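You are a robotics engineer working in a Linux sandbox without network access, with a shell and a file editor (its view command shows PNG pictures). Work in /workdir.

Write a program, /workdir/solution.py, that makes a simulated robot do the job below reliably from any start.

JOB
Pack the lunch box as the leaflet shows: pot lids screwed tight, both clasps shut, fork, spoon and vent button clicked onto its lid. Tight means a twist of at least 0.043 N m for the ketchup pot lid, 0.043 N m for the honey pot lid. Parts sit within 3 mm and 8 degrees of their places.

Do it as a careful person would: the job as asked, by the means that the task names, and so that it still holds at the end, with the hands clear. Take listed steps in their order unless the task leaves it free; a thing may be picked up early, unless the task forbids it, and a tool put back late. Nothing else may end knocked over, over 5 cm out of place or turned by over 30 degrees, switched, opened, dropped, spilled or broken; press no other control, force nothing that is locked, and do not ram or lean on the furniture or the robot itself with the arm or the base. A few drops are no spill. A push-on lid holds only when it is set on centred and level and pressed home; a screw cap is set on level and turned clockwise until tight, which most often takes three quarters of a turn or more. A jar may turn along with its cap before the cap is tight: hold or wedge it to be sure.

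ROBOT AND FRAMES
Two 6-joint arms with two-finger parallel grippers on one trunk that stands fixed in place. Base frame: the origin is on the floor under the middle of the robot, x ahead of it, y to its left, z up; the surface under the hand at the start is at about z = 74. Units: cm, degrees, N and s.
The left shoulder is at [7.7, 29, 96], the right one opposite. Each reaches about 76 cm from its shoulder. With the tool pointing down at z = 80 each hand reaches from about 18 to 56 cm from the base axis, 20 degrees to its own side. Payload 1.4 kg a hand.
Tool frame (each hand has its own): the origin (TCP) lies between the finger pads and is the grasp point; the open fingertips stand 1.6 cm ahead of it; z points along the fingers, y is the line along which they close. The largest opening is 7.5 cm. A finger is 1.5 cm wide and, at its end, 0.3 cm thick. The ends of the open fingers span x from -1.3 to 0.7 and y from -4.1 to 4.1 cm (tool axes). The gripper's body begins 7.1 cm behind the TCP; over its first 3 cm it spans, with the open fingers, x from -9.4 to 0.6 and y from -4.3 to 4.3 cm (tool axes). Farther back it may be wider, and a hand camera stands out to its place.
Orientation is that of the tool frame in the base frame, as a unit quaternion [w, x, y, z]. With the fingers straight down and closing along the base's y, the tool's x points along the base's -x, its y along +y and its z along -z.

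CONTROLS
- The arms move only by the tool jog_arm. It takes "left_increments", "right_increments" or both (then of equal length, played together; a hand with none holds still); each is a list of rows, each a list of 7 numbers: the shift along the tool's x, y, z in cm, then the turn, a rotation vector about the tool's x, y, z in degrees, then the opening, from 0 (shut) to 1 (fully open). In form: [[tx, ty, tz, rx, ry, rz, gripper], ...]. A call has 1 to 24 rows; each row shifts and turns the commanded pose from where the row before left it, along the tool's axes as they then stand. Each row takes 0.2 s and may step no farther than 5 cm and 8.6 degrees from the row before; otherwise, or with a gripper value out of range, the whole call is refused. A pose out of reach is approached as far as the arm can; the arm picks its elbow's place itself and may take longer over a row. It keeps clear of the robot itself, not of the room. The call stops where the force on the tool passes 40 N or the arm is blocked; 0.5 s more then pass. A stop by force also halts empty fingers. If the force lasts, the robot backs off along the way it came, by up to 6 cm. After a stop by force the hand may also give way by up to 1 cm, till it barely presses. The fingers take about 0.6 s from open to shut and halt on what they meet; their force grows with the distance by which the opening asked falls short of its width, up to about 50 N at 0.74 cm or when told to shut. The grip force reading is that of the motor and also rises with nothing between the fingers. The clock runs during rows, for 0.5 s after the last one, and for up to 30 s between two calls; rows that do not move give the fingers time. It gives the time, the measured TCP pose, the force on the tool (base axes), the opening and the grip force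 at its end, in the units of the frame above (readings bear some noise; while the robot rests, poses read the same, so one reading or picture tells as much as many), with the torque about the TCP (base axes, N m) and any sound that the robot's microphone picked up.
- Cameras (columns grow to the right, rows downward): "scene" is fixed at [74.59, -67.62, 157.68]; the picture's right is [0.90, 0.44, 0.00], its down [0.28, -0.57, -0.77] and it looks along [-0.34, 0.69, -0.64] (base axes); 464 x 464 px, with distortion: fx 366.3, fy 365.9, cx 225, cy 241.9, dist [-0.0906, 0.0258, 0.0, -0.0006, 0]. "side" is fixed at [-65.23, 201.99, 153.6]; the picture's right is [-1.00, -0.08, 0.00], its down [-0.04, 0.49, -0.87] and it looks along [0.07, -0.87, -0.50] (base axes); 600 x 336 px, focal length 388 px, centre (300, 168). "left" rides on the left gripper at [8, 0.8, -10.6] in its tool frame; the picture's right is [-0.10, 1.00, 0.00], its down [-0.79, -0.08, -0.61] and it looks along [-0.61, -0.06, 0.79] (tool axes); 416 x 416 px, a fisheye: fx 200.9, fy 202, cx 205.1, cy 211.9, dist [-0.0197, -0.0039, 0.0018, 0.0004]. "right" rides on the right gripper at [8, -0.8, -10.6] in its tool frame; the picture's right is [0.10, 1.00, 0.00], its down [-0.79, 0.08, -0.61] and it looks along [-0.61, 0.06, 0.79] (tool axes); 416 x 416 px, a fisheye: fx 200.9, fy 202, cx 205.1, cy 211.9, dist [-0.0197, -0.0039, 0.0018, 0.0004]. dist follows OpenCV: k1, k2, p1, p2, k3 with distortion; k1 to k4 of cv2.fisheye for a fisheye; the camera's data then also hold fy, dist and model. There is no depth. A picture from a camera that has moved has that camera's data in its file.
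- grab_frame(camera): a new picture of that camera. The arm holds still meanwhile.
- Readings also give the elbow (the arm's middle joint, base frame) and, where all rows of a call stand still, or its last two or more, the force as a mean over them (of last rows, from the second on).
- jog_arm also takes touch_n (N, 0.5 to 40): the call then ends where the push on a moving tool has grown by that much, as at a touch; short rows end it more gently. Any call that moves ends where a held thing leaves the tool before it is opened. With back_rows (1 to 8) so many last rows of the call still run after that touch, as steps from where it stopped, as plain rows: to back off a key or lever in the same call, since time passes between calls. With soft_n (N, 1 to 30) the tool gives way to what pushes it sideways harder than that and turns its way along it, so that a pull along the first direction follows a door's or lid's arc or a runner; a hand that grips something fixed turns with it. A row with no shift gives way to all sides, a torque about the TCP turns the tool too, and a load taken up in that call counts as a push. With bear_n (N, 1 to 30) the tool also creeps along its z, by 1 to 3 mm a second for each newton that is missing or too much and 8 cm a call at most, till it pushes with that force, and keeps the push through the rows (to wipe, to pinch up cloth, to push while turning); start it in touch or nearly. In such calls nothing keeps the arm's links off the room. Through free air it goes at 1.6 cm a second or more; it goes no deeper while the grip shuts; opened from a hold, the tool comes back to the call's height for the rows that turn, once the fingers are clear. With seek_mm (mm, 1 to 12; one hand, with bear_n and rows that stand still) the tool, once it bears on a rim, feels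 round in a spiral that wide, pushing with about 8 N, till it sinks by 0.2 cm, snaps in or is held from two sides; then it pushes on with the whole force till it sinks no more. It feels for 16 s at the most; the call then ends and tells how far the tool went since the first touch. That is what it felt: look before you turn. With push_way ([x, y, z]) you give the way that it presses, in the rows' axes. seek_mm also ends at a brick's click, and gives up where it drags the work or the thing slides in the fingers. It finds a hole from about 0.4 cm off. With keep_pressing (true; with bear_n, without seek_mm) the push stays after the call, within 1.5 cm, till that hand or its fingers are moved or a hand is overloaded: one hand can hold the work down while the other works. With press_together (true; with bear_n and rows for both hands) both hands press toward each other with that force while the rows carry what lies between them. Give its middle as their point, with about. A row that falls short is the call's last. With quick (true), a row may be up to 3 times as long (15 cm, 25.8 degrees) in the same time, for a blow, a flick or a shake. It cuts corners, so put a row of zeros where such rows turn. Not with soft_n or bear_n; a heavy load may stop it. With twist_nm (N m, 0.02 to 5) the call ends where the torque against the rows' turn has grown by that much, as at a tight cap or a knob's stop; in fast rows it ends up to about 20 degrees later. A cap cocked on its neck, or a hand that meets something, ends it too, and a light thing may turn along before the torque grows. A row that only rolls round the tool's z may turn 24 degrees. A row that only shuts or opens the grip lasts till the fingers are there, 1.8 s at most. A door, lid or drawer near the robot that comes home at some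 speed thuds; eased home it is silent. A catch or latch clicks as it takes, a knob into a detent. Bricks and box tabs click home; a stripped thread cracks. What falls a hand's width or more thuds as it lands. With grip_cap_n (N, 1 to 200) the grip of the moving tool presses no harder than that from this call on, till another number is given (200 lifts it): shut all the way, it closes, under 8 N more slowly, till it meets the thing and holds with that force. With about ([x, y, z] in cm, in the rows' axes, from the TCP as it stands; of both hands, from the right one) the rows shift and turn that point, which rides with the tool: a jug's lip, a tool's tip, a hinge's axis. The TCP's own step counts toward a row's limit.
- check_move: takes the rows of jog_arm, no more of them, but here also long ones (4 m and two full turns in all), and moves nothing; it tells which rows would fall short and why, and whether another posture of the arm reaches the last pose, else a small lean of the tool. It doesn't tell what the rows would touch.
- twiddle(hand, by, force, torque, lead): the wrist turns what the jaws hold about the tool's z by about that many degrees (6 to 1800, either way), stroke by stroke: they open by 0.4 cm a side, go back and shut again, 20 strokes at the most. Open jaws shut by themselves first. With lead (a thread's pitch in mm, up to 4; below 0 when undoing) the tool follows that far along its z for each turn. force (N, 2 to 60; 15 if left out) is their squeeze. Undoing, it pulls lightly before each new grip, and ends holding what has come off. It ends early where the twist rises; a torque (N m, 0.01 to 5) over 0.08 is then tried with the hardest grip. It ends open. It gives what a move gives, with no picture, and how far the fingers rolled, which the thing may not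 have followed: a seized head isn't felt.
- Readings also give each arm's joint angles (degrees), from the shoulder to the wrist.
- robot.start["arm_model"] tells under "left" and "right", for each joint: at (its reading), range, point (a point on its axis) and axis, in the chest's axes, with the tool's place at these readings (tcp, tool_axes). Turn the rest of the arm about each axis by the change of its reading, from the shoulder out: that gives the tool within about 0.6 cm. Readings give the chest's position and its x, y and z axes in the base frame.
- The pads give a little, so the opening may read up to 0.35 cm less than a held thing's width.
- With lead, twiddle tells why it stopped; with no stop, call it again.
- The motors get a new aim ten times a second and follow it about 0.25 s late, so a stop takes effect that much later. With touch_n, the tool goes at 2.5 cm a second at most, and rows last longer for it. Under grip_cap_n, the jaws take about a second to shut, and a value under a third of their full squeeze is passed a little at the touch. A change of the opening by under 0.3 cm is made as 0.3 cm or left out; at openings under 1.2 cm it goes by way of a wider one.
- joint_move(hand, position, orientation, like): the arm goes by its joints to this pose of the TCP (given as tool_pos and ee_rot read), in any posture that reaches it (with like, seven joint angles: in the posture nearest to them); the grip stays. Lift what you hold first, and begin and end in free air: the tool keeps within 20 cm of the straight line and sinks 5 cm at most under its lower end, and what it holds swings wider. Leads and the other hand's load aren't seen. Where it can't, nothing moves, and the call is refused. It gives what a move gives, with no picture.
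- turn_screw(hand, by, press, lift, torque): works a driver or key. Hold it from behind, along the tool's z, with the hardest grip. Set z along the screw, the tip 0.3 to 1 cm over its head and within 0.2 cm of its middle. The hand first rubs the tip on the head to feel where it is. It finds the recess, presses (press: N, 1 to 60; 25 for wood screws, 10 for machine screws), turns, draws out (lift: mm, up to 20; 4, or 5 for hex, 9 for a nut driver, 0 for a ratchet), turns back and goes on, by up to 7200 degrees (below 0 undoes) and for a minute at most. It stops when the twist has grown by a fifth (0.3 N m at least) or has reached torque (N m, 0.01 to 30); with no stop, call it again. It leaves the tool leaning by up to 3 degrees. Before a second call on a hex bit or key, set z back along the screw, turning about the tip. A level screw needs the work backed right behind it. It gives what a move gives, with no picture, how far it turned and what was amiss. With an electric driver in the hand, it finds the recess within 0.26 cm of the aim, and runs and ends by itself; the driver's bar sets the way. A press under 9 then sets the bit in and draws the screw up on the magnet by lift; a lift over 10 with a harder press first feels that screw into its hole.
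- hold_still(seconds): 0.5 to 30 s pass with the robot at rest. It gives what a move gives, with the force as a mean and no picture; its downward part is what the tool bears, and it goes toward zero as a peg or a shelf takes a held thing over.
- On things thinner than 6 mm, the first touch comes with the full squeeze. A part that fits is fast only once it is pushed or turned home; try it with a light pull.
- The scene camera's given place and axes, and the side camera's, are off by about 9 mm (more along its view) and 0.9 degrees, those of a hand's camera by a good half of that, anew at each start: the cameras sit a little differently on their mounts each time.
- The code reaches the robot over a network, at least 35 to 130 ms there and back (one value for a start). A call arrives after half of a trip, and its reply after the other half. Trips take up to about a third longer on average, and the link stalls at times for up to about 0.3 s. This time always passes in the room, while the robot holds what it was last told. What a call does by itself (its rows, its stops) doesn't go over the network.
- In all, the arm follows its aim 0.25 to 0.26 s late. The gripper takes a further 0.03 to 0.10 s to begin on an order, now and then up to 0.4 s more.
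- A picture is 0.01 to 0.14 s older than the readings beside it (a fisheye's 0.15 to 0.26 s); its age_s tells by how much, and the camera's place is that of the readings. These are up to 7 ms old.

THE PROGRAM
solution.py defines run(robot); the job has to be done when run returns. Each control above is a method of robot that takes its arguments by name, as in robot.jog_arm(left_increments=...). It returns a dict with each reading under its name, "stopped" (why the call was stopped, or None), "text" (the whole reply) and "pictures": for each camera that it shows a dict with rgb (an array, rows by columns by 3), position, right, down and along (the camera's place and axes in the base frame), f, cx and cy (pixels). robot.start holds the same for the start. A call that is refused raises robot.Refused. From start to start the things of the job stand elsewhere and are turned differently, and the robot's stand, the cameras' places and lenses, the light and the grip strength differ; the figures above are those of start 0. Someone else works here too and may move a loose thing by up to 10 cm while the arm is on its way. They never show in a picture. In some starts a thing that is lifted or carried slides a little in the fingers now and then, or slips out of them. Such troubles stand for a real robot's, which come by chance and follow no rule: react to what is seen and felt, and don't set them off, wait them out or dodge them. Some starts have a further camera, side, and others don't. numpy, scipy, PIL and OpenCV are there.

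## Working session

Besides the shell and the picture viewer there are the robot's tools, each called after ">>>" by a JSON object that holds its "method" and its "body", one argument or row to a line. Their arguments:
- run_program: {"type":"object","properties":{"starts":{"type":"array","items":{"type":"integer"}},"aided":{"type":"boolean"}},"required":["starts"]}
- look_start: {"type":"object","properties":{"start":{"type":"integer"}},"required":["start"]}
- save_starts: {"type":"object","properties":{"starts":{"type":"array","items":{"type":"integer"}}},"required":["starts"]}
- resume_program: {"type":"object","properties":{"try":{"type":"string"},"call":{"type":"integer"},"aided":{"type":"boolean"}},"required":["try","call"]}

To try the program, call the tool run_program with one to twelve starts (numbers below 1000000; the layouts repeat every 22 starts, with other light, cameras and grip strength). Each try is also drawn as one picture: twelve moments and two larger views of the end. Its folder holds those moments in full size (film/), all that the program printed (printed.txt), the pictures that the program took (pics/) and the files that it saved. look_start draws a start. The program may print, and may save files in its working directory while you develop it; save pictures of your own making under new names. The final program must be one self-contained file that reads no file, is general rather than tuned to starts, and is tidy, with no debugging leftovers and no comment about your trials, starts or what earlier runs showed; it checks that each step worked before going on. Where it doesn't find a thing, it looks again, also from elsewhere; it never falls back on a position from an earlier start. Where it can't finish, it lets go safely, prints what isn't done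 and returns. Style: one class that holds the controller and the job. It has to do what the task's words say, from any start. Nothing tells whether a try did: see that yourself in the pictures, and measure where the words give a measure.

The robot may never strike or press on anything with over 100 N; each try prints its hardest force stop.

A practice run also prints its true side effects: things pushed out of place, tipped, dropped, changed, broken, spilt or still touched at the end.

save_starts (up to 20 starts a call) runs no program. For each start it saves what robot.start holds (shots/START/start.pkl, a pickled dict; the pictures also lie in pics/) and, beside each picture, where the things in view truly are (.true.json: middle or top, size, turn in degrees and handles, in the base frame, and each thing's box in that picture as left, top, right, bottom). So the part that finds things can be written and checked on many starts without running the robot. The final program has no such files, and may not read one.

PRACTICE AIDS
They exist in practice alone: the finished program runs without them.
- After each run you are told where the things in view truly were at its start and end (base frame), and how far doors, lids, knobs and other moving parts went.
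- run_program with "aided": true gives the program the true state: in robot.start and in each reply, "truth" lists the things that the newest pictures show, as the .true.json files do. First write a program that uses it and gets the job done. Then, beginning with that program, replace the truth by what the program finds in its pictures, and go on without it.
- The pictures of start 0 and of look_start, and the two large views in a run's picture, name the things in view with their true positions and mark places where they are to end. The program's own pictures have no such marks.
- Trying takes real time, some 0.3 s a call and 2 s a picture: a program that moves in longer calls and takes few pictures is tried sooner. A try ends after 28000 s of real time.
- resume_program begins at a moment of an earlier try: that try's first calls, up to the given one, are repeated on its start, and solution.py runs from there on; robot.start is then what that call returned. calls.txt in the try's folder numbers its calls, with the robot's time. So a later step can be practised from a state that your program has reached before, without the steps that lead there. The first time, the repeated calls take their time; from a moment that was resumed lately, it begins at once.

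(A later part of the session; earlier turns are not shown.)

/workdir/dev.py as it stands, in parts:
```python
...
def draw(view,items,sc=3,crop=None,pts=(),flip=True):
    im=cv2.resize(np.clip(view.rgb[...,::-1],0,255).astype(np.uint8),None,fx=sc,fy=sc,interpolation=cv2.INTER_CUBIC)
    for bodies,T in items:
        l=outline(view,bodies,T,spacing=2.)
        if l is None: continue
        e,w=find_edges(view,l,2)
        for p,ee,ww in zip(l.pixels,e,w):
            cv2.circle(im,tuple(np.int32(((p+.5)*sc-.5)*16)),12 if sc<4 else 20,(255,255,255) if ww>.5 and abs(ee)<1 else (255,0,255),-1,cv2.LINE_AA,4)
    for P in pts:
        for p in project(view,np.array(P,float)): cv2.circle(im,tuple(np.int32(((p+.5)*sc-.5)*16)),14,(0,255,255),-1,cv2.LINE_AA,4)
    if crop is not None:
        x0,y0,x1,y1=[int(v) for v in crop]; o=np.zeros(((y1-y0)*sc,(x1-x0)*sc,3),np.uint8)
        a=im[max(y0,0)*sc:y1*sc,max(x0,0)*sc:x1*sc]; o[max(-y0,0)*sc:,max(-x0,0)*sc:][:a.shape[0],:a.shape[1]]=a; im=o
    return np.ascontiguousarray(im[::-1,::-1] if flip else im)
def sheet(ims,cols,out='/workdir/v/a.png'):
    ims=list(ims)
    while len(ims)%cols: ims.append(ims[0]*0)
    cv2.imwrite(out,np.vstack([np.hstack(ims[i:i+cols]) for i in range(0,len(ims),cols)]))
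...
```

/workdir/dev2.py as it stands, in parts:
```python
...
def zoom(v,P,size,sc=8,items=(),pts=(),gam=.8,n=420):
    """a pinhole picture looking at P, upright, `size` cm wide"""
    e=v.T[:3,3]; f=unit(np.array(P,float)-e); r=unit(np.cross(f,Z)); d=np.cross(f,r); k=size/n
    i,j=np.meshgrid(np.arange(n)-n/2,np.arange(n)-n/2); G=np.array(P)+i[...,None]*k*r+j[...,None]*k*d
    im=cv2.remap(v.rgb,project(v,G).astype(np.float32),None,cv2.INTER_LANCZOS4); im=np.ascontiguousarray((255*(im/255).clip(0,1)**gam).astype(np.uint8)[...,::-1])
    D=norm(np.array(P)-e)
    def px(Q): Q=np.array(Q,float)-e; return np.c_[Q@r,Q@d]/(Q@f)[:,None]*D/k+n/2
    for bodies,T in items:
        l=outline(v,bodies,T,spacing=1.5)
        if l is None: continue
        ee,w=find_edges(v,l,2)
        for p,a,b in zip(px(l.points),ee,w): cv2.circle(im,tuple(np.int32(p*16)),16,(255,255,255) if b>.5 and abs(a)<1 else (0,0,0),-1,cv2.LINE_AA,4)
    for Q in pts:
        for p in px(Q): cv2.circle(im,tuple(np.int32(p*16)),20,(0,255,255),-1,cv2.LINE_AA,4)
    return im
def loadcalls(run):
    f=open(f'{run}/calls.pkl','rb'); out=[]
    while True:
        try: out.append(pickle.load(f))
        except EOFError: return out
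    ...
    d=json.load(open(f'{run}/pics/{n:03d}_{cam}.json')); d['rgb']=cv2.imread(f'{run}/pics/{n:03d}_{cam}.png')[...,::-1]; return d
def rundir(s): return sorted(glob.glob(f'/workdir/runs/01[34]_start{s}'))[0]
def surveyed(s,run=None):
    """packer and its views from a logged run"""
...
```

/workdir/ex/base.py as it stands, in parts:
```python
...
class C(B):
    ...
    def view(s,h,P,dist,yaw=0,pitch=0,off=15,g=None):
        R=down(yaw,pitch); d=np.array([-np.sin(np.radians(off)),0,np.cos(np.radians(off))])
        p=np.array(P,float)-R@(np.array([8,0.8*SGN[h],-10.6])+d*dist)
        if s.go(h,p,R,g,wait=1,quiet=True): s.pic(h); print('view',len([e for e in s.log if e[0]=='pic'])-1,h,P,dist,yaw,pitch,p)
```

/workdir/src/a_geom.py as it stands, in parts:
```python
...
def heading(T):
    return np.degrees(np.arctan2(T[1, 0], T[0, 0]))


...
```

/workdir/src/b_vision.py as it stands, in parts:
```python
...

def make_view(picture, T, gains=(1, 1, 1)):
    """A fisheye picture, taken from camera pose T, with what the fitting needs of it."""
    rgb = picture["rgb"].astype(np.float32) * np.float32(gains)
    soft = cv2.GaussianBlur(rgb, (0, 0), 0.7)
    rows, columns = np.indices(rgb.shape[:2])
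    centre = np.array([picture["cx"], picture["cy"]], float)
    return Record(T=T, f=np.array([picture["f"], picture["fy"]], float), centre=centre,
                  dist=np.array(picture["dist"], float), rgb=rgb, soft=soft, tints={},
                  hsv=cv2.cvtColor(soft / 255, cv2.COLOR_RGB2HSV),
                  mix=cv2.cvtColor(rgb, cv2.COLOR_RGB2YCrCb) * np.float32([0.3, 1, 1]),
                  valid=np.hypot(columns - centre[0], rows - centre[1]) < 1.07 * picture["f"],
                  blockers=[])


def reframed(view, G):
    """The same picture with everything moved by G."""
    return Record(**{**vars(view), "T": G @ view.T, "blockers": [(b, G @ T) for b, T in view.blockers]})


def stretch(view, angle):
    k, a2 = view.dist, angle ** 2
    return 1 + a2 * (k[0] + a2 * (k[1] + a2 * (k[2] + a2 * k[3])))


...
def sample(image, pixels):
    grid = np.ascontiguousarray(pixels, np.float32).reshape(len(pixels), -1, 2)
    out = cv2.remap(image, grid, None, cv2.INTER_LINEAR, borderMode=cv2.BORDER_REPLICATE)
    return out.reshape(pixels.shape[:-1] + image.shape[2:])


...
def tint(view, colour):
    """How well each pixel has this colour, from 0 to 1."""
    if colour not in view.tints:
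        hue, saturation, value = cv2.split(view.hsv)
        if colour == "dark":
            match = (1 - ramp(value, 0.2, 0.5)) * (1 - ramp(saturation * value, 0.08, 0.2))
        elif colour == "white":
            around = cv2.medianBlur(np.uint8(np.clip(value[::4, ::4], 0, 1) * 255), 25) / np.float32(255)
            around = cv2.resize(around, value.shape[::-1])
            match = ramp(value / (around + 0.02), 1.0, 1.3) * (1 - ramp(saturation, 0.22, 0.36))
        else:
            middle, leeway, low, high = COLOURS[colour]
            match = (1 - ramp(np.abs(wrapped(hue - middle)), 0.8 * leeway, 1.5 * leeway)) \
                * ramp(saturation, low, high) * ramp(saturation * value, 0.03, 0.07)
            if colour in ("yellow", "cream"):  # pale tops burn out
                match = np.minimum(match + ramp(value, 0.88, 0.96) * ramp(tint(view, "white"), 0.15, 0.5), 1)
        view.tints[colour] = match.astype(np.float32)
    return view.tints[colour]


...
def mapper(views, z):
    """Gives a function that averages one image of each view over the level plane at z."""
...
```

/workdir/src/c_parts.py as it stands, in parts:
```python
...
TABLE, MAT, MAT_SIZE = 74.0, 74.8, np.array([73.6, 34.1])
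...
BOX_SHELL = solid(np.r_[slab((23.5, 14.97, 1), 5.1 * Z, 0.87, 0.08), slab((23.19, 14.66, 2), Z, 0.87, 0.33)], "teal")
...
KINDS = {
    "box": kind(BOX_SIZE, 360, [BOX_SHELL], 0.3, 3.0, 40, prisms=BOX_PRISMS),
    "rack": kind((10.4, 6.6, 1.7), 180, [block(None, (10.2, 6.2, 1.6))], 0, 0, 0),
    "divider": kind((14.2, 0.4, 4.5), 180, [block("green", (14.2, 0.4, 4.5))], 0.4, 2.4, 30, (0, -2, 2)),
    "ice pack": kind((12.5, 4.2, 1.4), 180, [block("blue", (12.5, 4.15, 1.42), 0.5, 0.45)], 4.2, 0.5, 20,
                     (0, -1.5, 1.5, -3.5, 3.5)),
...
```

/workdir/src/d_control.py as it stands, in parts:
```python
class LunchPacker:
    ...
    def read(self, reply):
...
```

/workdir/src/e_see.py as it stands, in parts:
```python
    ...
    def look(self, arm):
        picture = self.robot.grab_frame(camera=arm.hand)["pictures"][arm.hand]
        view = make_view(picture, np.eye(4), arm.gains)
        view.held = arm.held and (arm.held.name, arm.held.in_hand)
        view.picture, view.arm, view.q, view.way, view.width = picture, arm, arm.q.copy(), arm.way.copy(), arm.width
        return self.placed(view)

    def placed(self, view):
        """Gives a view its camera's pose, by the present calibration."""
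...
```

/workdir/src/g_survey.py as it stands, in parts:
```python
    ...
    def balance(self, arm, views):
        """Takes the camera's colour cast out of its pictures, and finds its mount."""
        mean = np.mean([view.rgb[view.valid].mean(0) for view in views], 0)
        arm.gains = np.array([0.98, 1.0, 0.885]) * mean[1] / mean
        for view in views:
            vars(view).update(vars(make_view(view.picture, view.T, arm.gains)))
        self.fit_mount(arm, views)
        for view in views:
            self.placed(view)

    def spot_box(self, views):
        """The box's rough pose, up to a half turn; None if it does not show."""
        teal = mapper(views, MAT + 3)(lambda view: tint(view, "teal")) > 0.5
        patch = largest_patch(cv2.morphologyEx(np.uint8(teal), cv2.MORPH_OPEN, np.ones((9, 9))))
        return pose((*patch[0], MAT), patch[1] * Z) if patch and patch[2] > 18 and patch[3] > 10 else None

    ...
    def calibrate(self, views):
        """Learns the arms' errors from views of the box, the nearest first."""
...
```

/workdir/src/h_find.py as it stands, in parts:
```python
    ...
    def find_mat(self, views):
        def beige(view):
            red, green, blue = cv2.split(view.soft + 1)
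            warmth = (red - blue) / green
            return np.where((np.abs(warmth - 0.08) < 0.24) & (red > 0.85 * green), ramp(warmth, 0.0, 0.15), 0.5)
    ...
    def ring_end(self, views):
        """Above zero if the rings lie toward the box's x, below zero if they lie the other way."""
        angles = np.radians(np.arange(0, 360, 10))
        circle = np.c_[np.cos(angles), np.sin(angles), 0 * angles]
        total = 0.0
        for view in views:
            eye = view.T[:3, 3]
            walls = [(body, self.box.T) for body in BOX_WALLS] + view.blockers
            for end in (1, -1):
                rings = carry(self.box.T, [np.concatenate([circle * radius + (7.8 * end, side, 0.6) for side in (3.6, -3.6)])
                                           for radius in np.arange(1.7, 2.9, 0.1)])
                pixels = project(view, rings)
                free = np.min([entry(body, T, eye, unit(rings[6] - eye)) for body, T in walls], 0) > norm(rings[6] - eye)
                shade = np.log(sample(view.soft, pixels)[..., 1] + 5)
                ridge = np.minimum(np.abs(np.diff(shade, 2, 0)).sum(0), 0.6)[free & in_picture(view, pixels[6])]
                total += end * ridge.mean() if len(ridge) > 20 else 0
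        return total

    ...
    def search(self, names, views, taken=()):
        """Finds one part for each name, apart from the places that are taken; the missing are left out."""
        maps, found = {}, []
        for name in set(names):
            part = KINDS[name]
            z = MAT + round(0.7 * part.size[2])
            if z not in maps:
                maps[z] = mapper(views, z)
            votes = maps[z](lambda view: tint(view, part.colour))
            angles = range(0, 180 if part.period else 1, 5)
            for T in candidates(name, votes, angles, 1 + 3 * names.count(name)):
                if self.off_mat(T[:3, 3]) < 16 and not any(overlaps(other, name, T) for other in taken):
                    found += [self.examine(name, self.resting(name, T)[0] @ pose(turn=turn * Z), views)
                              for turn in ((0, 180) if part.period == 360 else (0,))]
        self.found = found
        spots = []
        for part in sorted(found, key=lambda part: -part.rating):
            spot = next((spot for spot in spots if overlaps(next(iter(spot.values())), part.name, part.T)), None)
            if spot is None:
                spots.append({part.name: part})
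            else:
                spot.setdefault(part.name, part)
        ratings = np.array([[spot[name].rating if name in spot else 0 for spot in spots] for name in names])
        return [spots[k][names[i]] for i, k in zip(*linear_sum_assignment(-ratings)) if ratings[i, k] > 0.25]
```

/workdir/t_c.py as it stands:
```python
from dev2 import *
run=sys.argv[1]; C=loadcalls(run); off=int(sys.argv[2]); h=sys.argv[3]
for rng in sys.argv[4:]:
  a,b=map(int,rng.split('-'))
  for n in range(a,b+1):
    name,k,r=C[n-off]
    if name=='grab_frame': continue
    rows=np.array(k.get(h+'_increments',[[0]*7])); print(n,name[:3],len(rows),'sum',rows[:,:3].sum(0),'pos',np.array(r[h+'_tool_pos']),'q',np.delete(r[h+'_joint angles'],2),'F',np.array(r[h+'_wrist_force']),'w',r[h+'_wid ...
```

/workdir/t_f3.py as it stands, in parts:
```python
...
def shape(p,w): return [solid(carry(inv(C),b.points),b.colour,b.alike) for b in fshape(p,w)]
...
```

>>> {"method": "run_program", "body": {
  "starts": [12,13,14,15,16,17,18,19,20,21],
  "aided": true
}}

```text
start 12: the program ran to its end; ended at 64 s after 39 calls; force stops 0; side effects: none; picture: runs/017_start12/film.png
truly, at the start (base frame, cm): lunch box middle [51.5, -5.0, 77.6], turned -87.0 degrees; divider middle [49.1, -24.3, 77.5], turned -91.0 degrees; divider middle [49.0, -28.7, 77.5], turned -91.0 degrees; ice pack middle [40.9, -38.6, 75.5], turned -175.0 degrees; egg bread finger middle [32.0, -29.2, 75.6], turned -88.0 degrees; egg bread finger middle [52.2, -37.7, 75.6], turned -126.0 degrees; pink snack cup middle [29.3, -12.2, 76.1], turned -91.0 degrees; purple snack cup middle [29.2, -21.0, 76.1], turned -91.0 degrees; cherry tomato middle [36.9, -22.3, 76.2], turned -91.0 degrees;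 round cheese middle [22.3, -23.0, 75.4], turned -107.0 degrees; ketchup pot middle [22.9, 5.4, 76.2], turned -78.0 degrees; honey pot middle [22.9, -4.5, 76.2], turned -85.0 degrees; lunch box lid middle [45.9, 24.5, 76.2], turned -1.0 degrees; ketchup pot lid middle [29.5, 15.4, 75.4], turned 75.0 degrees; honey pot lid middle [26.9, 29.6, 75.4], turned -136.0 degrees; lunch fork middle [36.9, 4.2, 75.3], turned -91.0 degrees
truly, at the end (base frame, cm): lunch box middle [51.5, -5.0, 77.6], turned -87.0 degrees; divider middle [49.1, -24.3, 77.5], turned -91.0 degrees; divider middle [49.0, -28.7, 77.5], turned -91.0 degrees; ice pack middle [40.9, -38.6, 75.5], turned -175.0 degrees; egg bread finger middle [32.0, -29.2, 75.6], turned -88.0 degrees; egg bread finger middle [52.2, -37.7, 75.6], turned -126.0 degrees; pink snack cup middle [29.3, -12.2, 76.1], turned -91.0 degrees; purple snack cup middle [29.2, -21.0, 76.1], turned -91.0 degrees; cherry tomato middle [36.9, -22.3, 76.2], turned -91.0 degrees; round cheese middle [22.3, -23.0, 75.4], turned -107.0 degrees; ketchup pot middle [22.9, 5.4, 76.2], turned -78.0 degrees; honey pot middle [22.9, -4.5, 76.2], turned -85.0 degrees; lunch box lid middle [45.9, 24.5, 76.2], turned -1.0 degrees; ketchup pot lid middle [29.5, 15.4, 75.4], turned 75.0 degrees; honey pot lid middle [26.9, 29.6, 75.4], turned -136.0 degrees; lunch fork middle [36.9, 4.2, 75.3], turned -91.0 degrees
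18

start 13: the program ran to its end; ended at 61 s after 39 calls; force stops 0; side effects: none; picture: runs/017_start13/film.png
truly, at the start (base frame, cm): lunch box middle [51.7, 1.5, 77.6], turned -80.0 degrees; divider middle [49.0, -14.3, 77.5], turned -90.0 degrees; divider middle [49.0, -18.7, 77.5], turned -90.0 degrees; ice pack middle [44.9, -28.2, 75.5], turned -156.0 degrees; egg bread finger middle [27.4, -22.6, 75.6], turned 127.0 degrees; egg bread finger middle [26.2, -30.5, 75.6], turned -89.0 degrees; pink snack cup middle [24.3, -11.9, 76.1], turned -140.0 degrees; purple snack cup middle [59.4, -30.4, 75.7], turned 85.0 degrees; cherry tomato middle [36.7, -12.5, 76.2], turned -90.0 degrees; round cheese middle [24.2, 4.7, 75.8], turned -44.0 degrees; ketchup pot middle [28.5, 14.0, 76.5], turned -90.0 degrees; honey pot middle [41.8, 23.7, 76.5], turned -5.0 degrees; lunch box lid middle [46.3, 41.1, 76.2], turned 101.0 degrees; ketchup pot lid middle [22.1, 29.9, 75.1], turned -61.0 degrees; honey pot lid middle [28.3, 40.7, 75.4], turned 19.0 degrees; lunch fork middle [36.3, 14.0, 75.3], turned -90.0 degrees
truly, at the end (base frame, cm): lunch box middle [51.7, 1.5, 77.6], turned -80.0 degrees; divider middle [49.0, -14.3, 77.5], turned -90.0 degrees; divider middle [49.0, -18.7, 77.5], turned -90.0 degrees; ice pack middle [44.9, -28.2, 75.5], turned -156.0 degrees; egg bread finger middle [27.4, -22.6, 75.6], turned 127.0 degrees; egg bread finger middle [26.2, -30.5, 75.6], turned -89.0 degrees; pink snack cup middle [24.3, -11.9, 76.1], turned -140.0 degrees; purple snack cup middle [59.4, -30.4, 75.7], turned 85.0 degrees; cherry tomato middle [36.7, -12.5, 76.2], turned -90.0 degrees; round cheese middle [24.2, 4.7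, 75.8], turned -44.0 degrees; ketchup pot middle [28.5, 14.0, 76.5], turned -90.0 degrees; honey pot middle [41.8, 23.7, 76.5], turned -5.0 degrees; lunch box lid middle [46.3, 41.1, 76.2], turned 101.0 degrees; ketchup pot lid middle [22.1, 29.9, 75.1], turned -61.0 degrees; honey pot lid middle [28.3, 40.7, 75.4], turned 19.0 degrees; lunch fork middle [36.3, 14.0, 75.3], turned -90.0 degrees
18

start 14: the program ran to its end; ended at 61 s after 39 calls; force stops 0; side effects: none; picture: runs/017_start14/film.png
truly, at the start (base frame, cm): lunch box middle [55.2, 3.2, 77.6], turned -90.0 degrees; divider middle [55.9, -17.0, 77.5], turned -90.0 degrees; divider middle [55.9, -21.4, 77.5], turned -90.0 degrees; ice pack middle [59.6, -31.4, 75.5], turned 70.0 degrees; egg bread finger middle [40.1, -22.7, 75.6], turned 74.0 degrees; egg bread finger middle [29.8, -33.2, 75.3], turned 21.0 degrees; pink snack cup middle [33.2, -11.0, 76.1], turned 2.0 degrees; purple snack cup middle [29.4, -19.0, 75.9], turned -75.0 degrees; cherry tomato middle [43.5, -15.3, 76.2], turned -90.0 degrees; round cheese middle [57.3, 20.1, 75.8], turned -79.0 degrees; ketchup pot middle [28.5, 29.4, 76.1], turned 132.0 degrees; honey pot middle [28.6, -2.1, 76.1], turned -165.0 degrees; lunch box lid middle [51.5, 31.7, 76.2], turned 0.0 degrees; ketchup pot lid middle [28.5, 21.6, 75.1], turned -53.0 degrees; honey pot lid middle [33.5, 40.2, 75.3], turned -117.0 degrees; lunch fork middle [42.9, 11.1, 75.3], turned -90.0 degrees
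truly, at the end (base frame, cm): lunch box middle [55.2, 3.2, 77.6], turned -90.0 degrees; divider middle [55.9, -17.0, 77.5], turned -90.0 degrees; divider middle [55.9, -21.4, 77.5], turned -90.0 degrees; ice pack middle [59.6, -31.4, 75.5], turned 70.0 degrees; egg bread finger middle [40.1, -22.7, 75.6], turned 74.0 degrees; egg bread finger middle [29.8, -33.2, 75.3], turned 21.0 degrees; pink snack cup middle [33.2, -11.0, 76.1], turned 2.0 degrees; purple snack cup middle [29.4, -19.0, 75.9], turned -75.0 degrees; cherry tomato middle [43.5, -15.3, 76.2], turned -90.0 degrees; round cheese middle [57.3, 20.1, 75.8], turned -79.0 degrees; ketchup pot middle [28.5, 29.4, 76.1], turned 132.0 degrees; honey pot middle [28.6, -2.1, 76.1], turned -165.0 degrees; lunch box lid middle [51.5, 31.7, 76.2], turned 0.0 degrees; ketchup pot lid middle [28.5, 21.6, 75.1], turned -53.0 degrees; honey pot lid middle [33.5, 40.2, 75.3], turned -117.0 degrees; lunch fork middle [42.9, 11.1, 75.3], turned -90.0 degrees
18

start 15: the program ran to its end; ended at 62 s after 39 calls; force stops 0; side effects: none; picture: runs/017_start15/film.png
truly, at the start (base frame, cm): lunch box middle [55.4, -4.0, 77.6], turned -88.0 degrees; divider middle [56.6, -24.3, 77.5], turned -88.0 degrees; divider middle [56.8, -28.7, 77.5], turned -88.0 degrees; ice pack middle [63.8, -41.9, 75.3], turned -98.0 degrees; egg bread finger middle [39.8, -30.1, 75.6], turned -85.0 degrees; egg bread finger middle [37.1, -40.3, 75.6], turned -74.0 degrees; pink snack cup middle [33.9, -2.9, 76.1], turned 91.0 degrees; purple snack cup middle [31.1, -18.9, 76.1], turned -93.0 degrees; cherry tomato middle [44.3, -22.9, 76.2], turned -88.0 degrees; round cheese middle [25.8, -10.5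, 75.0], turned -65.0 degrees; ketchup pot middle [31.2, 33.8, 76.1], turned -20.0 degrees; honey pot middle [34.2, 4.2, 76.5], turned -152.0 degrees; lunch box lid middle [55.2, 30.1, 76.2], turned 94.0 degrees; ketchup pot lid middle [39.7, 13.8, 75.4], turned 113.0 degrees; honey pot lid middle [38.2, 26.2, 75.4], turned -95.0 degrees; lunch fork middle [43.0, 3.6, 75.3], turned -88.0 degrees
truly, at the end (base frame, cm): lunch box middle [55.4, -4.0, 77.6], turned -88.0 degrees; divider middle [56.6, -24.3, 77.5], turned -88.0 degrees; divider middle [56.8, -28.7, 77.5], turned -88.0 degrees; ice pack middle [63.8, -41.9, 75.3], turned -98.0 degrees; egg bread finger middle [39.8, -30.1, 75.6], turned -85.0 degrees; egg bread finger middle [37.1, -40.3, 75.6], turned -74.0 degrees; pink snack cup middle [33.9, -2.9, 76.1], turned 91.0 degrees; purple snack cup middle [31.1, -18.9, 76.1], turned -93.0 degrees; cherry tomato middle [44.3, -22.9, 76.2], turned -88.0 degrees; round cheese middle [25.8, -10.5, 75.0], turned -65.0 degrees; ketchup pot middle [31.2, 33.8, 76.1], turned -20.0 degrees; honey pot middle [34.2, 4.2, 76.5], turned -152.0 degrees; lunch box lid middle [55.2, 30.1, 76.2], turned 94.0 degrees; ketchup pot lid middle [39.7, 13.8, 75.4], turned 113.0 degrees; honey pot lid middle [38.2, 26.2, 75.4], turned -95.0 degrees; lunch fork middle [43.0, 3.6, 75.3], turned -88.0 degrees
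18

start 16: the program did not end by itself; ended at 64 s after 39 calls; force stops 0; side effects: none; picture: runs/017_start16/film.png
truly, at the start (base frame, cm): lunch box middle [54.1, -8.3, 77.6], turned -93.0 degrees; divider middle [53.6, -28.6, 77.5], turned -93.0 degrees; divider middle [53.4, -33.0, 77.5], turned -93.0 degrees; ice pack middle [47.2, -44.1, 75.5], turned -180.0 degrees; egg bread finger middle [36.4, -33.0, 75.6], turned -90.0 degrees; egg bread finger middle [38.8, -42.7, 75.6], turned -40.0 degrees; pink snack cup middle [32.3, -16.4, 76.1], turned 172.0 degrees; purple snack cup middle [27.3, -23.8, 75.9], turned 9.0 degrees; cherry tomato middle [41.4, -26.2, 76.2], turned -93.0 degrees; round cheese middle [26.7, -8.5, 75.0], turned 8.0 degrees; ketchup pot middle [35.7, -9.6, 76.5], turned -85.0 degrees; honey pot middle [28.3, 7.6, 76.2], turned -157.0 degrees; lunch box lid middle [51.9, 20.3, 76.2], turned -3.0 degrees; ketchup pot lid middle [33.5, 14.4, 75.4], turned -112.0 degrees; honey pot lid middle [32.4, 25.8, 75.4], turned -162.0 degrees; lunch fork middle [42.3, 0.3, 75.3], turned -93.0 degrees
truly, at the end (base frame, cm): lunch box middle [54.1, -8.3, 77.6], turned -93.0 degrees; divider middle [53.6, -28.6, 77.5], turned -93.0 degrees; divider middle [53.4, -33.0, 77.5], turned -93.0 degrees; ice pack middle [47.2, -44.1, 75.5], turned -180.0 degrees; egg bread finger middle [36.4, -33.0, 75.6], turned -90.0 degrees; egg bread finger middle [38.8, -42.7, 75.6], turned -40.0 degrees; pink snack cup middle [32.3, -16.4, 76.1], turned 172.0 degrees; purple snack cup middle [27.3, -23.8, 75.9], turned 9.0 degrees; cherry tomato middle [41.4, -26.2, 76.2], turned -93.0 degrees; round cheese middle [26.7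, -8.5, 75.0], turned 8.0 degrees; ketchup pot middle [35.7, -9.6, 76.5], turned -85.0 degrees; honey pot middle [28.3, 7.6, 76.2], turned -157.0 degrees; lunch box lid middle [51.9, 20.3, 76.2], turned -3.0 degrees; ketchup pot lid middle [33.5, 14.4, 75.4], turned -112.0 degrees; honey pot lid middle [32.4, 25.8, 75.4], turned -162.0 degrees; lunch fork middle [42.3, 0.3, 75.3], turned -93.0 degrees

start 17: the program ran to its end; ended at 62 s after 39 calls; force stops 0; side effects: none; picture: runs/017_start17/film.png
truly, at the start (base frame, cm): lunch box middle [55.5, -1.4, 77.6], turned 104.0 degrees; divider middle [55.5, -27.8, 77.5], turned -89.0 degrees; divider middle [55.6, -32.2, 77.5], turned -89.0 degrees; ice pack middle [63.9, -42.8, 75.5], turned 176.0 degrees; egg bread finger middle [29.5, -42.0, 75.4], turned -168.0 degrees; egg bread finger middle [43.8, -44.2, 75.6], turned -163.0 degrees; pink snack cup middle [51.2, -20.7, 76.1], turned -148.0 degrees; purple snack cup middle [32.9, -31.9, 76.1], turned 108.0 degrees; cherry tomato middle [43.2, -26.3, 76.2], turned -89.0 degrees; round cheese middle [37.2, -20.3, 75.8], turned 37.0 degrees; ketchup pot middle [30.8, -22.9, 76.5], turned -91.0 degrees; honey pot middle [34.1, 7.5, 76.5], turned -89.0 degrees; lunch box lid middle [54.4, 28.0, 76.0], turned 157.0 degrees; ketchup pot lid middle [34.4, 13.5, 75.4], turned -4.0 degrees; honey pot lid middle [29.8, 20.9, 75.4], turned 47.0 degrees; lunch fork middle [42.1, 0.2, 75.3], turned -89.0 degrees
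truly, at the end (base frame, cm): lunch box middle [55.5, -1.4, 77.6], turned 104.0 degrees; divider middle [55.5, -27.8, 77.5], turned -89.0 degrees; divider middle [55.6, -32.2, 77.5], turned -89.0 degrees; ice pack middle [63.9, -42.8, 75.5], turned 176.0 degrees; egg bread finger middle [29.5, -42.0, 75.4], turned -168.0 degrees; egg bread finger middle [43.8, -44.2, 75.6], turned -163.0 degrees; pink snack cup middle [51.2, -20.7, 76.1], turned -148.0 degrees; purple snack cup middle [32.9, -31.9, 76.1], turned 108.0 degrees; cherry tomato middle [43.2, -26.3, 76.2], turned -89.0 degrees; round cheese middle [37.2, -20.3, 75.8], turned 37.0 degrees; ketchup pot middle [30.8, -22.9, 76.5], turned -91.0 degrees; honey pot middle [34.1, 7.5, 76.5], turned -89.0 degrees; lunch box lid middle [54.4, 28.0, 76.0], turned 157.0 degrees; ketchup pot lid middle [34.4, 13.5, 75.4], turned -4.0 degrees; honey pot lid middle [29.8, 20.9, 75.4], turned 47.0 degrees; lunch fork middle [42.1, 0.2, 75.3], turned -89.0 degrees
18

start 18: the program crashed; ended at 58 s after 39 calls; force stops 2, the hardest at 40 N; side effects: none; picture: runs/017_start18/film.png
truly, at the start (base frame, cm): lunch box middle [56.3, 3.6, 77.6], turned -80.0 degrees; divider middle [53.7, -20.4, 77.5], turned -92.0 degrees; divider middle [53.6, -24.8, 77.5], turned -92.0 degrees; ice pack middle [49.4, -33.8, 75.5], turned 89.0 degrees; egg bread finger middle [36.6, -25.1, 75.6], turned -89.0 degrees; egg bread finger middle [33.7, -37.5, 75.4], turned 168.0 degrees; pink snack cup middle [34.1, -8.0, 76.1], turned -92.0 degrees; purple snack cup middle [33.8, -16.8, 76.1], turned -92.0 degrees; cherry tomato middle [41.5, -18.2, 76.2], turned -92.0 degrees; round cheese middle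 [30.0, 0.1, 75.8], turned 8.0 degrees; ketchup pot middle [36.3, 6.7, 76.5], turned 133.0 degrees; honey pot middle [34.3, 16.0, 76.5], turned -92.0 degrees; lunch box lid middle [40.4, 37.3, 76.0], turned -179.0 degrees; ketchup pot lid middle [42.6, 24.6, 75.4], turned -159.0 degrees; honey pot lid middle [27.8, 23.0, 75.0], turned 93.0 degrees; lunch fork middle [41.8, 8.3, 75.3], turned -92.0 degrees
truly, at the end (base frame, cm): lunch box middle [56.3, 3.6, 77.6], turned -80.0 degrees; divider middle [53.7, -20.4, 77.5], turned -92.0 degrees; divider middle [53.6, -24.8, 77.5], turned -92.0 degrees; ice pack middle [49.4, -33.8, 75.5], turned 89.0 degrees; egg bread finger middle [36.6, -25.1, 75.6], turned -89.0 degrees; egg bread finger middle [33.7, -37.5, 75.4], turned 168.0 degrees; pink snack cup middle [34.1, -8.0, 76.1], turned -92.0 degrees; purple snack cup middle [33.8, -16.8, 76.1], turned -92.0 degrees; cherry tomato middle [41.5, -18.2, 76.2], turned -92.0 degrees; round cheese middle [30.0, 0.1, 75.8], turned 8.0 degrees; ketchup pot middle [36.3, 6.7, 76.5], turned 133.0 degrees; honey pot middle [34.3, 16.0, 76.5], turned -92.0 degrees; lunch box lid middle [40.4, 37.3, 76.0], turned -179.0 degrees; ketchup pot lid middle [42.6, 24.6, 75.4], turned -159.0 degrees; honey pot lid middle [27.8, 23.0, 75.0], turned 93.0 degrees; lunch fork middle [41.8, 8.3, 75.3], turned -92.0 degrees
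#14 STOP stopped in row 8 (right hand): the force on the tool passed its limit at 40 N (the readings are from after the stop); the commanded pose is now the me
#16 STOP stopped in row 4 (right hand): the force on the tool passed its limit at 40 N (the readings are from after the stop); the commanded pose is now the me
Traceback (most recent call last):
  File "solution.py", line 1339, in run
    p.survey(); save(p,'survey'); print(len(p.parts))
    ~~~~~~~~^^
  File "solution.py", line 1035, in survey
    first, second = self.named("divider")
    ^^^^^^^^^^^^^
ValueError: not enough values to unpack (expected 2, got 0)

start 19: the program ran to its end; ended at 64 s after 39 calls; force stops 0; side effects: none; picture: runs/017_start19/film.png
truly, at the start (base frame, cm): lunch box middle [54.5, 7.2, 77.6], turned -90.0 degrees; divider middle [54.9, -13.1, 77.5], turned -90.0 degrees; divider middle [54.9, -17.5, 77.5], turned -90.0 degrees; ice pack middle [47.7, -23.5, 75.5], turned 94.0 degrees; egg bread finger middle [31.3, -30.5, 75.4], turned -141.0 degrees; egg bread finger middle [46.8, -30.8, 75.3], turned 92.0 degrees; pink snack cup middle [35.0, -1.2, 76.1], turned -90.0 degrees; purple snack cup middle [32.1, 7.6, 76.1], turned 170.0 degrees; cherry tomato middle [42.6, -11.3, 76.2], turned -90.0 degrees; round cheese middle [28.6, -16.8, 75.5], turned -160.0 degrees; ketchup pot middle [34.5, 15.3, 76.5], turned -90.0 degrees; honey pot middle [31.2, 24.9, 76.5], turned -106.0 degrees; lunch box lid middle [51.1, 35.7, 76.2], turned 0.0 degrees; ketchup pot lid middle [33.8, 30.8, 75.4], turned -90.0 degrees; honey pot lid middle [35.3, 43.0, 75.4], turned 111.0 degrees; lunch fork middle [42.3, 15.2, 75.3], turned -90.0 degrees
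truly, at the end (base frame, cm): lunch box middle [54.5, 7.2, 77.6], turned -90.0 degrees; divider middle [54.9, -13.1, 77.5], turned -90.0 degrees; divider middle [54.9, -17.5, 77.5], turned -90.0 degrees; ice pack middle [47.7, -23.5, 75.5], turned 94.0 degrees; egg bread finger middle [31.3, -30.5, 75.4], turned -141.0 degrees; egg bread finger middle [46.8, -30.8, 75.3], turned 92.0 degrees; pink snack cup middle [35.0, -1.2, 76.1], turned -90.0 degrees; purple snack cup middle [32.1, 7.6, 76.1], turned 170.0 degrees; cherry tomato middle [42.6, -11.3, 76.2], turned -90.0 degrees; round cheese middle [28.6, -16.8, 75.5], turned -160.0 degrees; ketchup pot middle [34.5, 15.3, 76.5], turned -90.0 degrees; honey pot middle [31.2, 24.9, 76.5], turned -106.0 degrees; lunch box lid middle [51.1, 35.7, 76.2], turned 0.0 degrees; ketchup pot lid middle [33.8, 30.8, 75.4], turned -90.0 degrees; honey pot lid middle [35.3, 43.0, 75.4], turned 111.0 degrees; lunch fork middle [42.3, 15.2, 75.3], turned -90.0 degrees
18

start 20: the program ran to its end; ended at 62 s after 39 calls; force stops 0; side effects: none; picture: runs/017_start20/film.png
truly, at the start (base frame, cm): lunch box middle [54.4, 1.8, 77.6], turned -105.0 degrees; divider middle [54.1, -21.2, 77.5], turned -90.0 degrees; divider middle [54.1, -25.6, 77.5], turned -90.0 degrees; ice pack middle [56.7, -36.8, 75.5], turned 166.0 degrees; egg bread finger middle [37.1, -26.3, 75.6], turned -87.0 degrees; egg bread finger middle [33.7, -37.9, 75.5], turned -147.0 degrees; pink snack cup middle [34.2, -9.3, 76.1], turned -90.0 degrees; purple snack cup middle [34.1, -18.1, 76.1], turned -90.0 degrees; cherry tomato middle [41.8, -19.3, 76.2], turned -90.0 degrees; round cheese middle [55.1, -15.5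, 75.8], turned -13.0 degrees; ketchup pot middle [36.7, 15.9, 76.5], turned 177.0 degrees; honey pot middle [29.6, 15.5, 76.5], turned 35.0 degrees; lunch box lid middle [50.3, 27.6, 76.2], turned 0.0 degrees; ketchup pot lid middle [27.8, 3.1, 75.2], turned -17.0 degrees; honey pot lid middle [29.6, 40.2, 74.6], turned 104.0 degrees; lunch fork middle [41.5, 7.2, 75.3], turned -90.0 degrees
truly, at the end (base frame, cm): lunch box middle [54.4, 1.8, 77.6], turned -105.0 degrees; divider middle [54.1, -21.2, 77.5], turned -90.0 degrees; divider middle [54.1, -25.6, 77.5], turned -90.0 degrees; ice pack middle [56.7, -36.8, 75.5], turned 166.0 degrees; egg bread finger middle [37.1, -26.3, 75.6], turned -87.0 degrees; egg bread finger middle [33.7, -37.9, 75.5], turned -147.0 degrees; pink snack cup middle [34.2, -9.3, 76.1], turned -90.0 degrees; purple snack cup middle [34.1, -18.1, 76.1], turned -90.0 degrees; cherry tomato middle [41.8, -19.3, 76.2], turned -90.0 degrees; round cheese middle [55.1, -15.5, 75.8], turned -13.0 degrees; ketchup pot middle [36.7, 15.9, 76.5], turned 177.0 degrees; honey pot middle [29.6, 15.5, 76.5], turned 35.0 degrees; lunch box lid middle [50.3, 27.6, 76.2], turned 0.0 degrees; ketchup pot lid middle [27.8, 3.1, 75.2], turned -17.0 degrees; honey pot lid middle [29.6, 40.2, 74.6], turned 104.0 degrees; lunch fork middle [41.5, 7.2, 75.3], turned -90.0 degrees
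18

start 21: the program ran to its end; ended at 63 s after 39 calls; force stops 0; side effects: none; picture: runs/017_start21/film.png
truly, at the start (base frame, cm): lunch box middle [50.9, 1.0, 77.6], turned 78.0 degrees; divider middle [48.5, -19.4, 77.5], turned -91.0 degrees; divider middle [48.5, -23.8, 77.5], turned -91.0 degrees; ice pack middle [48.2, -34.6, 75.5], turned -8.0 degrees; egg bread finger middle [26.8, -36.9, 75.3], turned 87.0 degrees; egg bread finger middle [38.2, -36.1, 75.6], turned 147.0 degrees; pink snack cup middle [28.7, -7.4, 76.1], turned -91.0 degrees; purple snack cup middle [22.0, -16.7, 75.8], turned 55.0 degrees; cherry tomato middle [36.3, -17.5, 76.2], turned -91.0 degrees; round cheese middle [42.5, 17.7, 75.8], turned 4.0 degrees; ketchup pot middle [31.6, -23.7, 76.5], turned 140.0 degrees; honey pot middle [28.5, 8.6, 76.5], turned -5.0 degrees; lunch box lid middle [51.7, 35.5, 76.0], turned 87.0 degrees; ketchup pot lid middle [29.1, 1.8, 75.4], turned -9.0 degrees; honey pot lid middle [24.9, 38.3, 75.1], turned 79.0 degrees; lunch fork middle [36.1, 9.0, 75.3], turned -91.0 degrees
truly, at the end (base frame, cm): lunch box middle [50.9, 1.0, 77.6], turned 78.0 degrees; divider middle [48.5, -19.4, 77.5], turned -91.0 degrees; divider middle [48.5, -23.8, 77.5], turned -91.0 degrees; ice pack middle [48.2, -34.6, 75.5], turned -8.0 degrees; egg bread finger middle [26.8, -36.9, 75.3], turned 87.0 degrees; egg bread finger middle [38.2, -36.1, 75.6], turned 147.0 degrees; pink snack cup middle [28.7, -7.4, 76.1], turned -91.0 degrees; purple snack cup middle [22.0, -16.7, 75.8], turned 55.0 degrees; cherry tomato middle [36.3, -17.5, 76.2], turned -91.0 degrees; round cheese middle [42.5, 17.7, 75.8], turned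 4.0 degrees; ketchup pot middle [31.6, -23.7, 76.5], turned 140.0 degrees; honey pot middle [28.5, 8.6, 76.5], turned -5.0 degrees; lunch box lid middle [51.7, 35.5, 76.0], turned 87.0 degrees; ketchup pot lid middle [29.1, 1.8, 75.4], turned -9.0 degrees; honey pot lid middle [24.9, 38.3, 75.1], turned 79.0 degrees; lunch fork middle [36.1, 9.0, 75.3], turned -91.0 degrees
18
```

```bash
cd /workdir && cat runs/017_start16/printed.txt | tail -5; dmesg 2>/dev/null | tail -3; cat /sys/fs/cgroup/memory.events /sys/fs/cgroup/memory.peak /sys/fs/cgroup/memory.max 2>/dev/null; free -m; python3 t_c.py runs/017_start18 0 right 1-22; python3 -c "
from dev2 import *
C=loadcalls('runs/017_start18')
for n in (14,16): print(C[n][2]['text'][-400:])"
```

```text
               total        used        free      shared  buff/cache   available
Mem:            3984         360        3590          13         255        3624
Swap:              0           0           0
1 jog 12 sum [  6.61 -26.89  -1.31] pos [ 24.98 -38.16  98.83] q [-18.5  -4.5 107.3  78.2  91.  -18.8] F [-3.3  2.3 -1.6] w 7.5 0.1 
2 jog 6 sum [-9.53 -1.23  2.  ] pos [ 34.49 -40.27  96.93] q [-18.6  16.1  88.6  75.2  89.9  -8.7] F [-5.4  2.9 -3.2] w 7.5 0.1 
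4 jog 12 sum [-16.81  -0.86   1.63] pos [ 53.06 -43.27  96.6 ] q [-15.6  47.   41.1  74.1  86.6 -14.5] F [-9.3  2.8 -7.1] w 7.5 0.1 
6 jog 7 sum [-2.91 14.81  0.55] pos [ 54.02 -27.89  97.17] q [ 2.5 44.2 44.7 73.  90.2  0.1] F [-7.6 -0.8 -2.5] w 7.5 0.0 
8 jog 9 sum [ 2.8  19.22 -0.77] pos [46.55 -9.41 97.31] q [26.6 41.3 49.1 75.7 89.4  0.6] F [-12.   -6.4  -5.2] w 7.5 0.1 
10 jog 7 sum [11.01  5.02 -2.06] pos [34.54 -9.73 97.22] q [33.7 27.9 71.5 81.  88.9  9.1] F [6.3 2.6 1.8] w 7.5 0.0 
12 jog 14 sum [-14.11  -6.56   7.52] pos [50.32 -1.84 91.55] q [ 31.1  56.   36.4  71.4  75.  -46.9] F [-12.1  -5.   -4.3] w 7.5 0.1 
14 jog 14 sum [-3.87 -0.17  4.03] pos [50.94 -0.14 86.11] q [ 33.5  65.1  31.2  66.8  85.2 -16.6] F [-0.9 -0.4 -3.6] w 7.5 0.0 
16 jog 18 sum [  6.74  -1.27 -10.38] pos [50.54 -0.39 86.37] q [ 33.2  64.4  31.9  67.2  85.8 -11.7] F [11.4  8.  -0.1] w 7.5 0.1 
18 jog 6 sum [ 6.7   2.22 -5.25] pos [46.77 -2.12 91.07] q [34.7 55.7 37.4 74.7 89.5 -5.6] F [ 5.8  3.8 -0.5] w 7.5 0.0 
20 jog 19 sum [ 27.9  -25.71 -12.16] pos [ 25.05 -38.4   99.07] q [-20.6  -5.5 107.3  77.7  88.6 -20.8] F [ 1.5  0.7 -1. ] w 7.5 0.2 
21 jog 1 sum [0 0 0] pos [ 25.05 -38.4   99.07] q [-20.6  -5.5 107.2  77.7  88.6 -20.8] F [ 1.4 -0.7 -0.8] w 7.5 0.0 
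6]
right_elbow: [27.6, -15.71, 107.1]
right joints allow a turn about the tool's z of: [140.0, -100.0]
chest position: [0.01, 0.02, 96.01]
chest axes: [[1.0, 0.0, 0.0], [0.0, 1.0, 0.0], [0.0, 0.0, 1.0]]
stops so far: 1, the hardest at 40 N
stopped in row 8 (right hand): the force on the tool passed its limit at 40 N (the readings are from after the stop); the commanded pose is now the measured one
7]
right_elbow: [27.61, -15.9, 107.4]
right joints allow a turn about the tool's z of: [130.0, -100.0]
chest position: [0.01, 0.02, 96.01]
chest axes: [[1.0, 0.0, 0.0], [0.0, 1.0, 0.0], [0.0, 0.0, 1.0]]
stops so far: 2, the hardest at 40 N
stopped in row 4 (right hand): the force on the tool passed its limit at 40 N (the readings are from after the stop); the commanded pose is now the measured one
```

View /workdir/runs/017_start18/film.png

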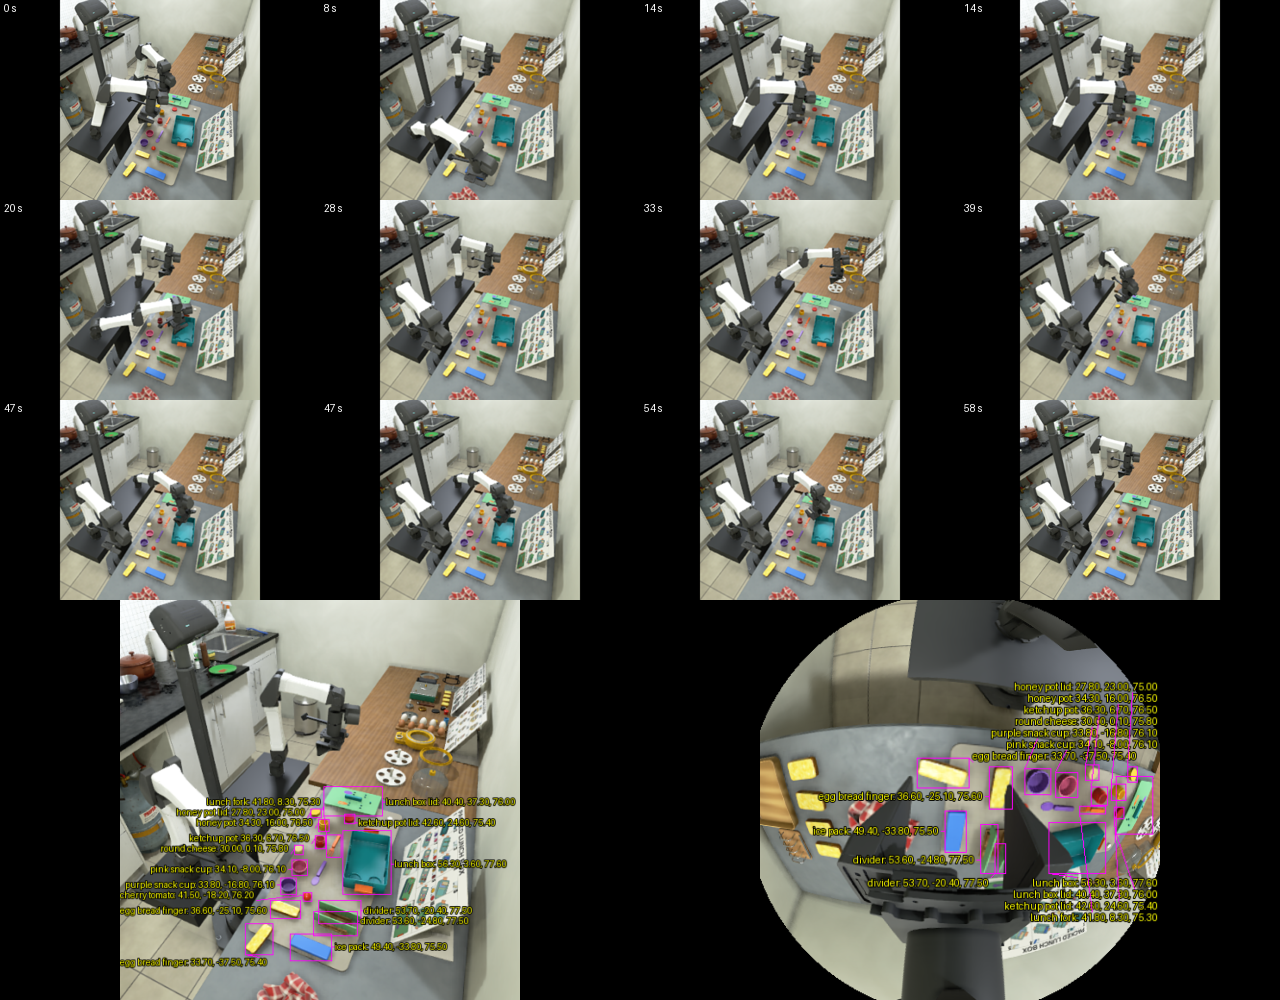

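```bash
cd /workdir && python3 - <<'E'
s=open('src/b_vision.py').read()
a=s.index('def make_view'); b=s.index('def reframed')
s=s[:a]+'''def make_view(picture, T, gains=(1, 1, 1)):
    """A fisheye picture, taken from camera pose T, with what the fitting needs of it."""
    rgb = picture["rgb"].astype(np.float32) * np.float32(gains)
    rows, columns = np.indices(rgb.shape[:2])
    centre = np.array([picture["cx"], picture["cy"]], float)
    return Record(T=T, f=np.array([picture["f"], picture["fy"]], float), centre=centre,
                  dist=np.array(picture["dist"], float), picture=picture, tints={}, blockers=[],
                  hsv=cv2.cvtColor(cv2.GaussianBlur(rgb, (0, 0), 0.7) / 255, cv2.COLOR_RGB2HSV),
                  mix=cv2.cvtColor(rgb, cv2.COLOR_RGB2YCrCb) * np.float32([0.3, 1, 1]),
                  valid=np.hypot(columns - centre[0], rows - centre[1]) < 1.07 * picture["f"])


def channels(view):
    return cv2.split(cv2.cvtColor(view.hsv, cv2.COLOR_HSV2RGB) * 255)


'''+s[s.index('def stretch(view'):]
s=s.replace('''        view.tints[colour] = match.astype(np.float32)
    return view.tints[colour]''','''        view.tints[colour] = np.uint8(match * 255)
    return view.tints[colour] / np.float32(255)''')
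open('src/b_vision.py','w').write(s)
s=open('src/h_find.py').read()
s=s.replace("red, green, blue = cv2.split(view.soft + 1)\n            warmth = (red - blue) / green","red, green, blue = channels(view)\n            warmth = (red - blue) / (green + 1)")
s=s.replace("np.log(sample(view.soft, pixels)[..., 1] + 5)","np.log(sample(channels(view)[1], pixels) + 5)")
s=s.replace('''        maps, found = {}, []
        for name in set(names):
            part = KINDS[name]
            z = MAT + round(0.7 * part.size[2])
            if z not in maps:
                maps[z] = mapper(views, z)
            votes = maps[z](lambda view: tint(view, part.colour))''','''        level, found = None, []
        for name in sorted(set(names), key=lambda name: KINDS[name].size[2]):
            part = KINDS[name]
            if level != round(0.7 * part.size[2]):
                level = round(0.7 * part.size[2])
                average = mapper(views, MAT + level)
            votes = average(lambda view: tint(view, part.colour))''')
open('src/h_find.py','w').write(s)
s=open('src/g_survey.py').read()
s=s.replace("view.rgb[view.valid]",'view.picture["rgb"][view.valid]')
open('src/g_survey.py','w').write(s)
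s=open('src/e_see.py').read()
s=s.replace("view.picture, view.arm, view.q, view.way, view.width = picture, arm,","view.arm, view.q, view.way, view.width = arm,")
open('src/e_see.py','w').write(s)
s=open('dev.py').read()
s=s.replace("np.clip(view.rgb[...,::-1],0,255)","view.picture['rgb'][...,::-1]")
open('dev.py','w').write(s)
s=open('dev2.py').read()
s=s.replace("cv2.remap(v.rgb,","cv2.remap(v.picture['rgb'].astype(np.float32),").replace("runs/01[34]_start","runs/01[347]_start")
open('dev2.py','w').write(s)
E
cat > t_s8.py <<'E'
"""replays the survey's computing offline; writes v/st{s}.pkl"""
from dev2 import *
import resource
def resurvey(s,run=None,verbose=False):
    p,V=surveyed(s,run)
    for arm in p.arms[::-1]:
        wide=[v for v in V if v.arm is arm][:5]; p.balance(arm,wide); p.box.T=p.spot_box(wide)
        if verbose: print(arm.hand,p.box.T[:3,3],heading(p.box.T))
        for v in [v for v in V if v.arm is arm][5:]: vars(v).update(vars(make_view(v.picture,v.T,v.arm.gains))); p.placed(v)
    seen=p.calibrate(V)
    if verbose: print(np.int8(seen),p.box.T[:3,3],heading(p.box.T)); print(p.state.reshape(10,6))
    pickle.dump((p.state,p.doubt,[(a.mount,a.gains) for a in p.arms],p.box.T),open(f'v/cal{s}.pkl','wb'))
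    return p,V
if __name__=='__main__':
  for s in map(int,sys.argv[1:]):
    p,V=resurvey(s,verbose=len(sys.argv)==2)
    if len(sys.argv)==2: sheet([cv2.resize(draw(v,[([BOX_SHELL],p.box.T)],2),(266,266),interpolation=cv2.INTER_AREA) for v in V],6)
  print(resource.getrusage(0).ru_maxrss/1e3)
E
python3 t_s8.py 18
```

```text
right [61.39  8.74 74.8 ] 99.65989303588867
left [59.1  -1.42 74.8 ] 100.88552665710449
[1 0 1 0 0 0 0 0 0 1 0 1 0 1 0 1 0 0] [55.31  5.65 74.8 ] 101.03533775323203
[[-0.63  0.53  3.61  1.82  4.43  0.74]
 [ 0.   -0.16 -0.02  0.4   0.6  -0.  ]
 [-0.14 -0.08  0.05  0.04 -0.03 -0.09]
 [ 0.06  0.01 -0.26 -1.09 -0.79  0.  ]
 [-0.03  0.   -0.02  0.47 -0.57 -0.  ]
 [ 0.26  2.07  2.41  3.56 -0.37 -0.28]
 [ 0.    0.09  0.04  0.42  0.7   0.  ]
 [-0.14 -0.03 -0.   -0.02 -0.07 -0.04]
 [-0.05 -0.02 -0.01 -0.03 -0.46  0.  ]
 [ 0.01  0.   -0.08  0.15 -0.49 -0.  ]]
221.396
```

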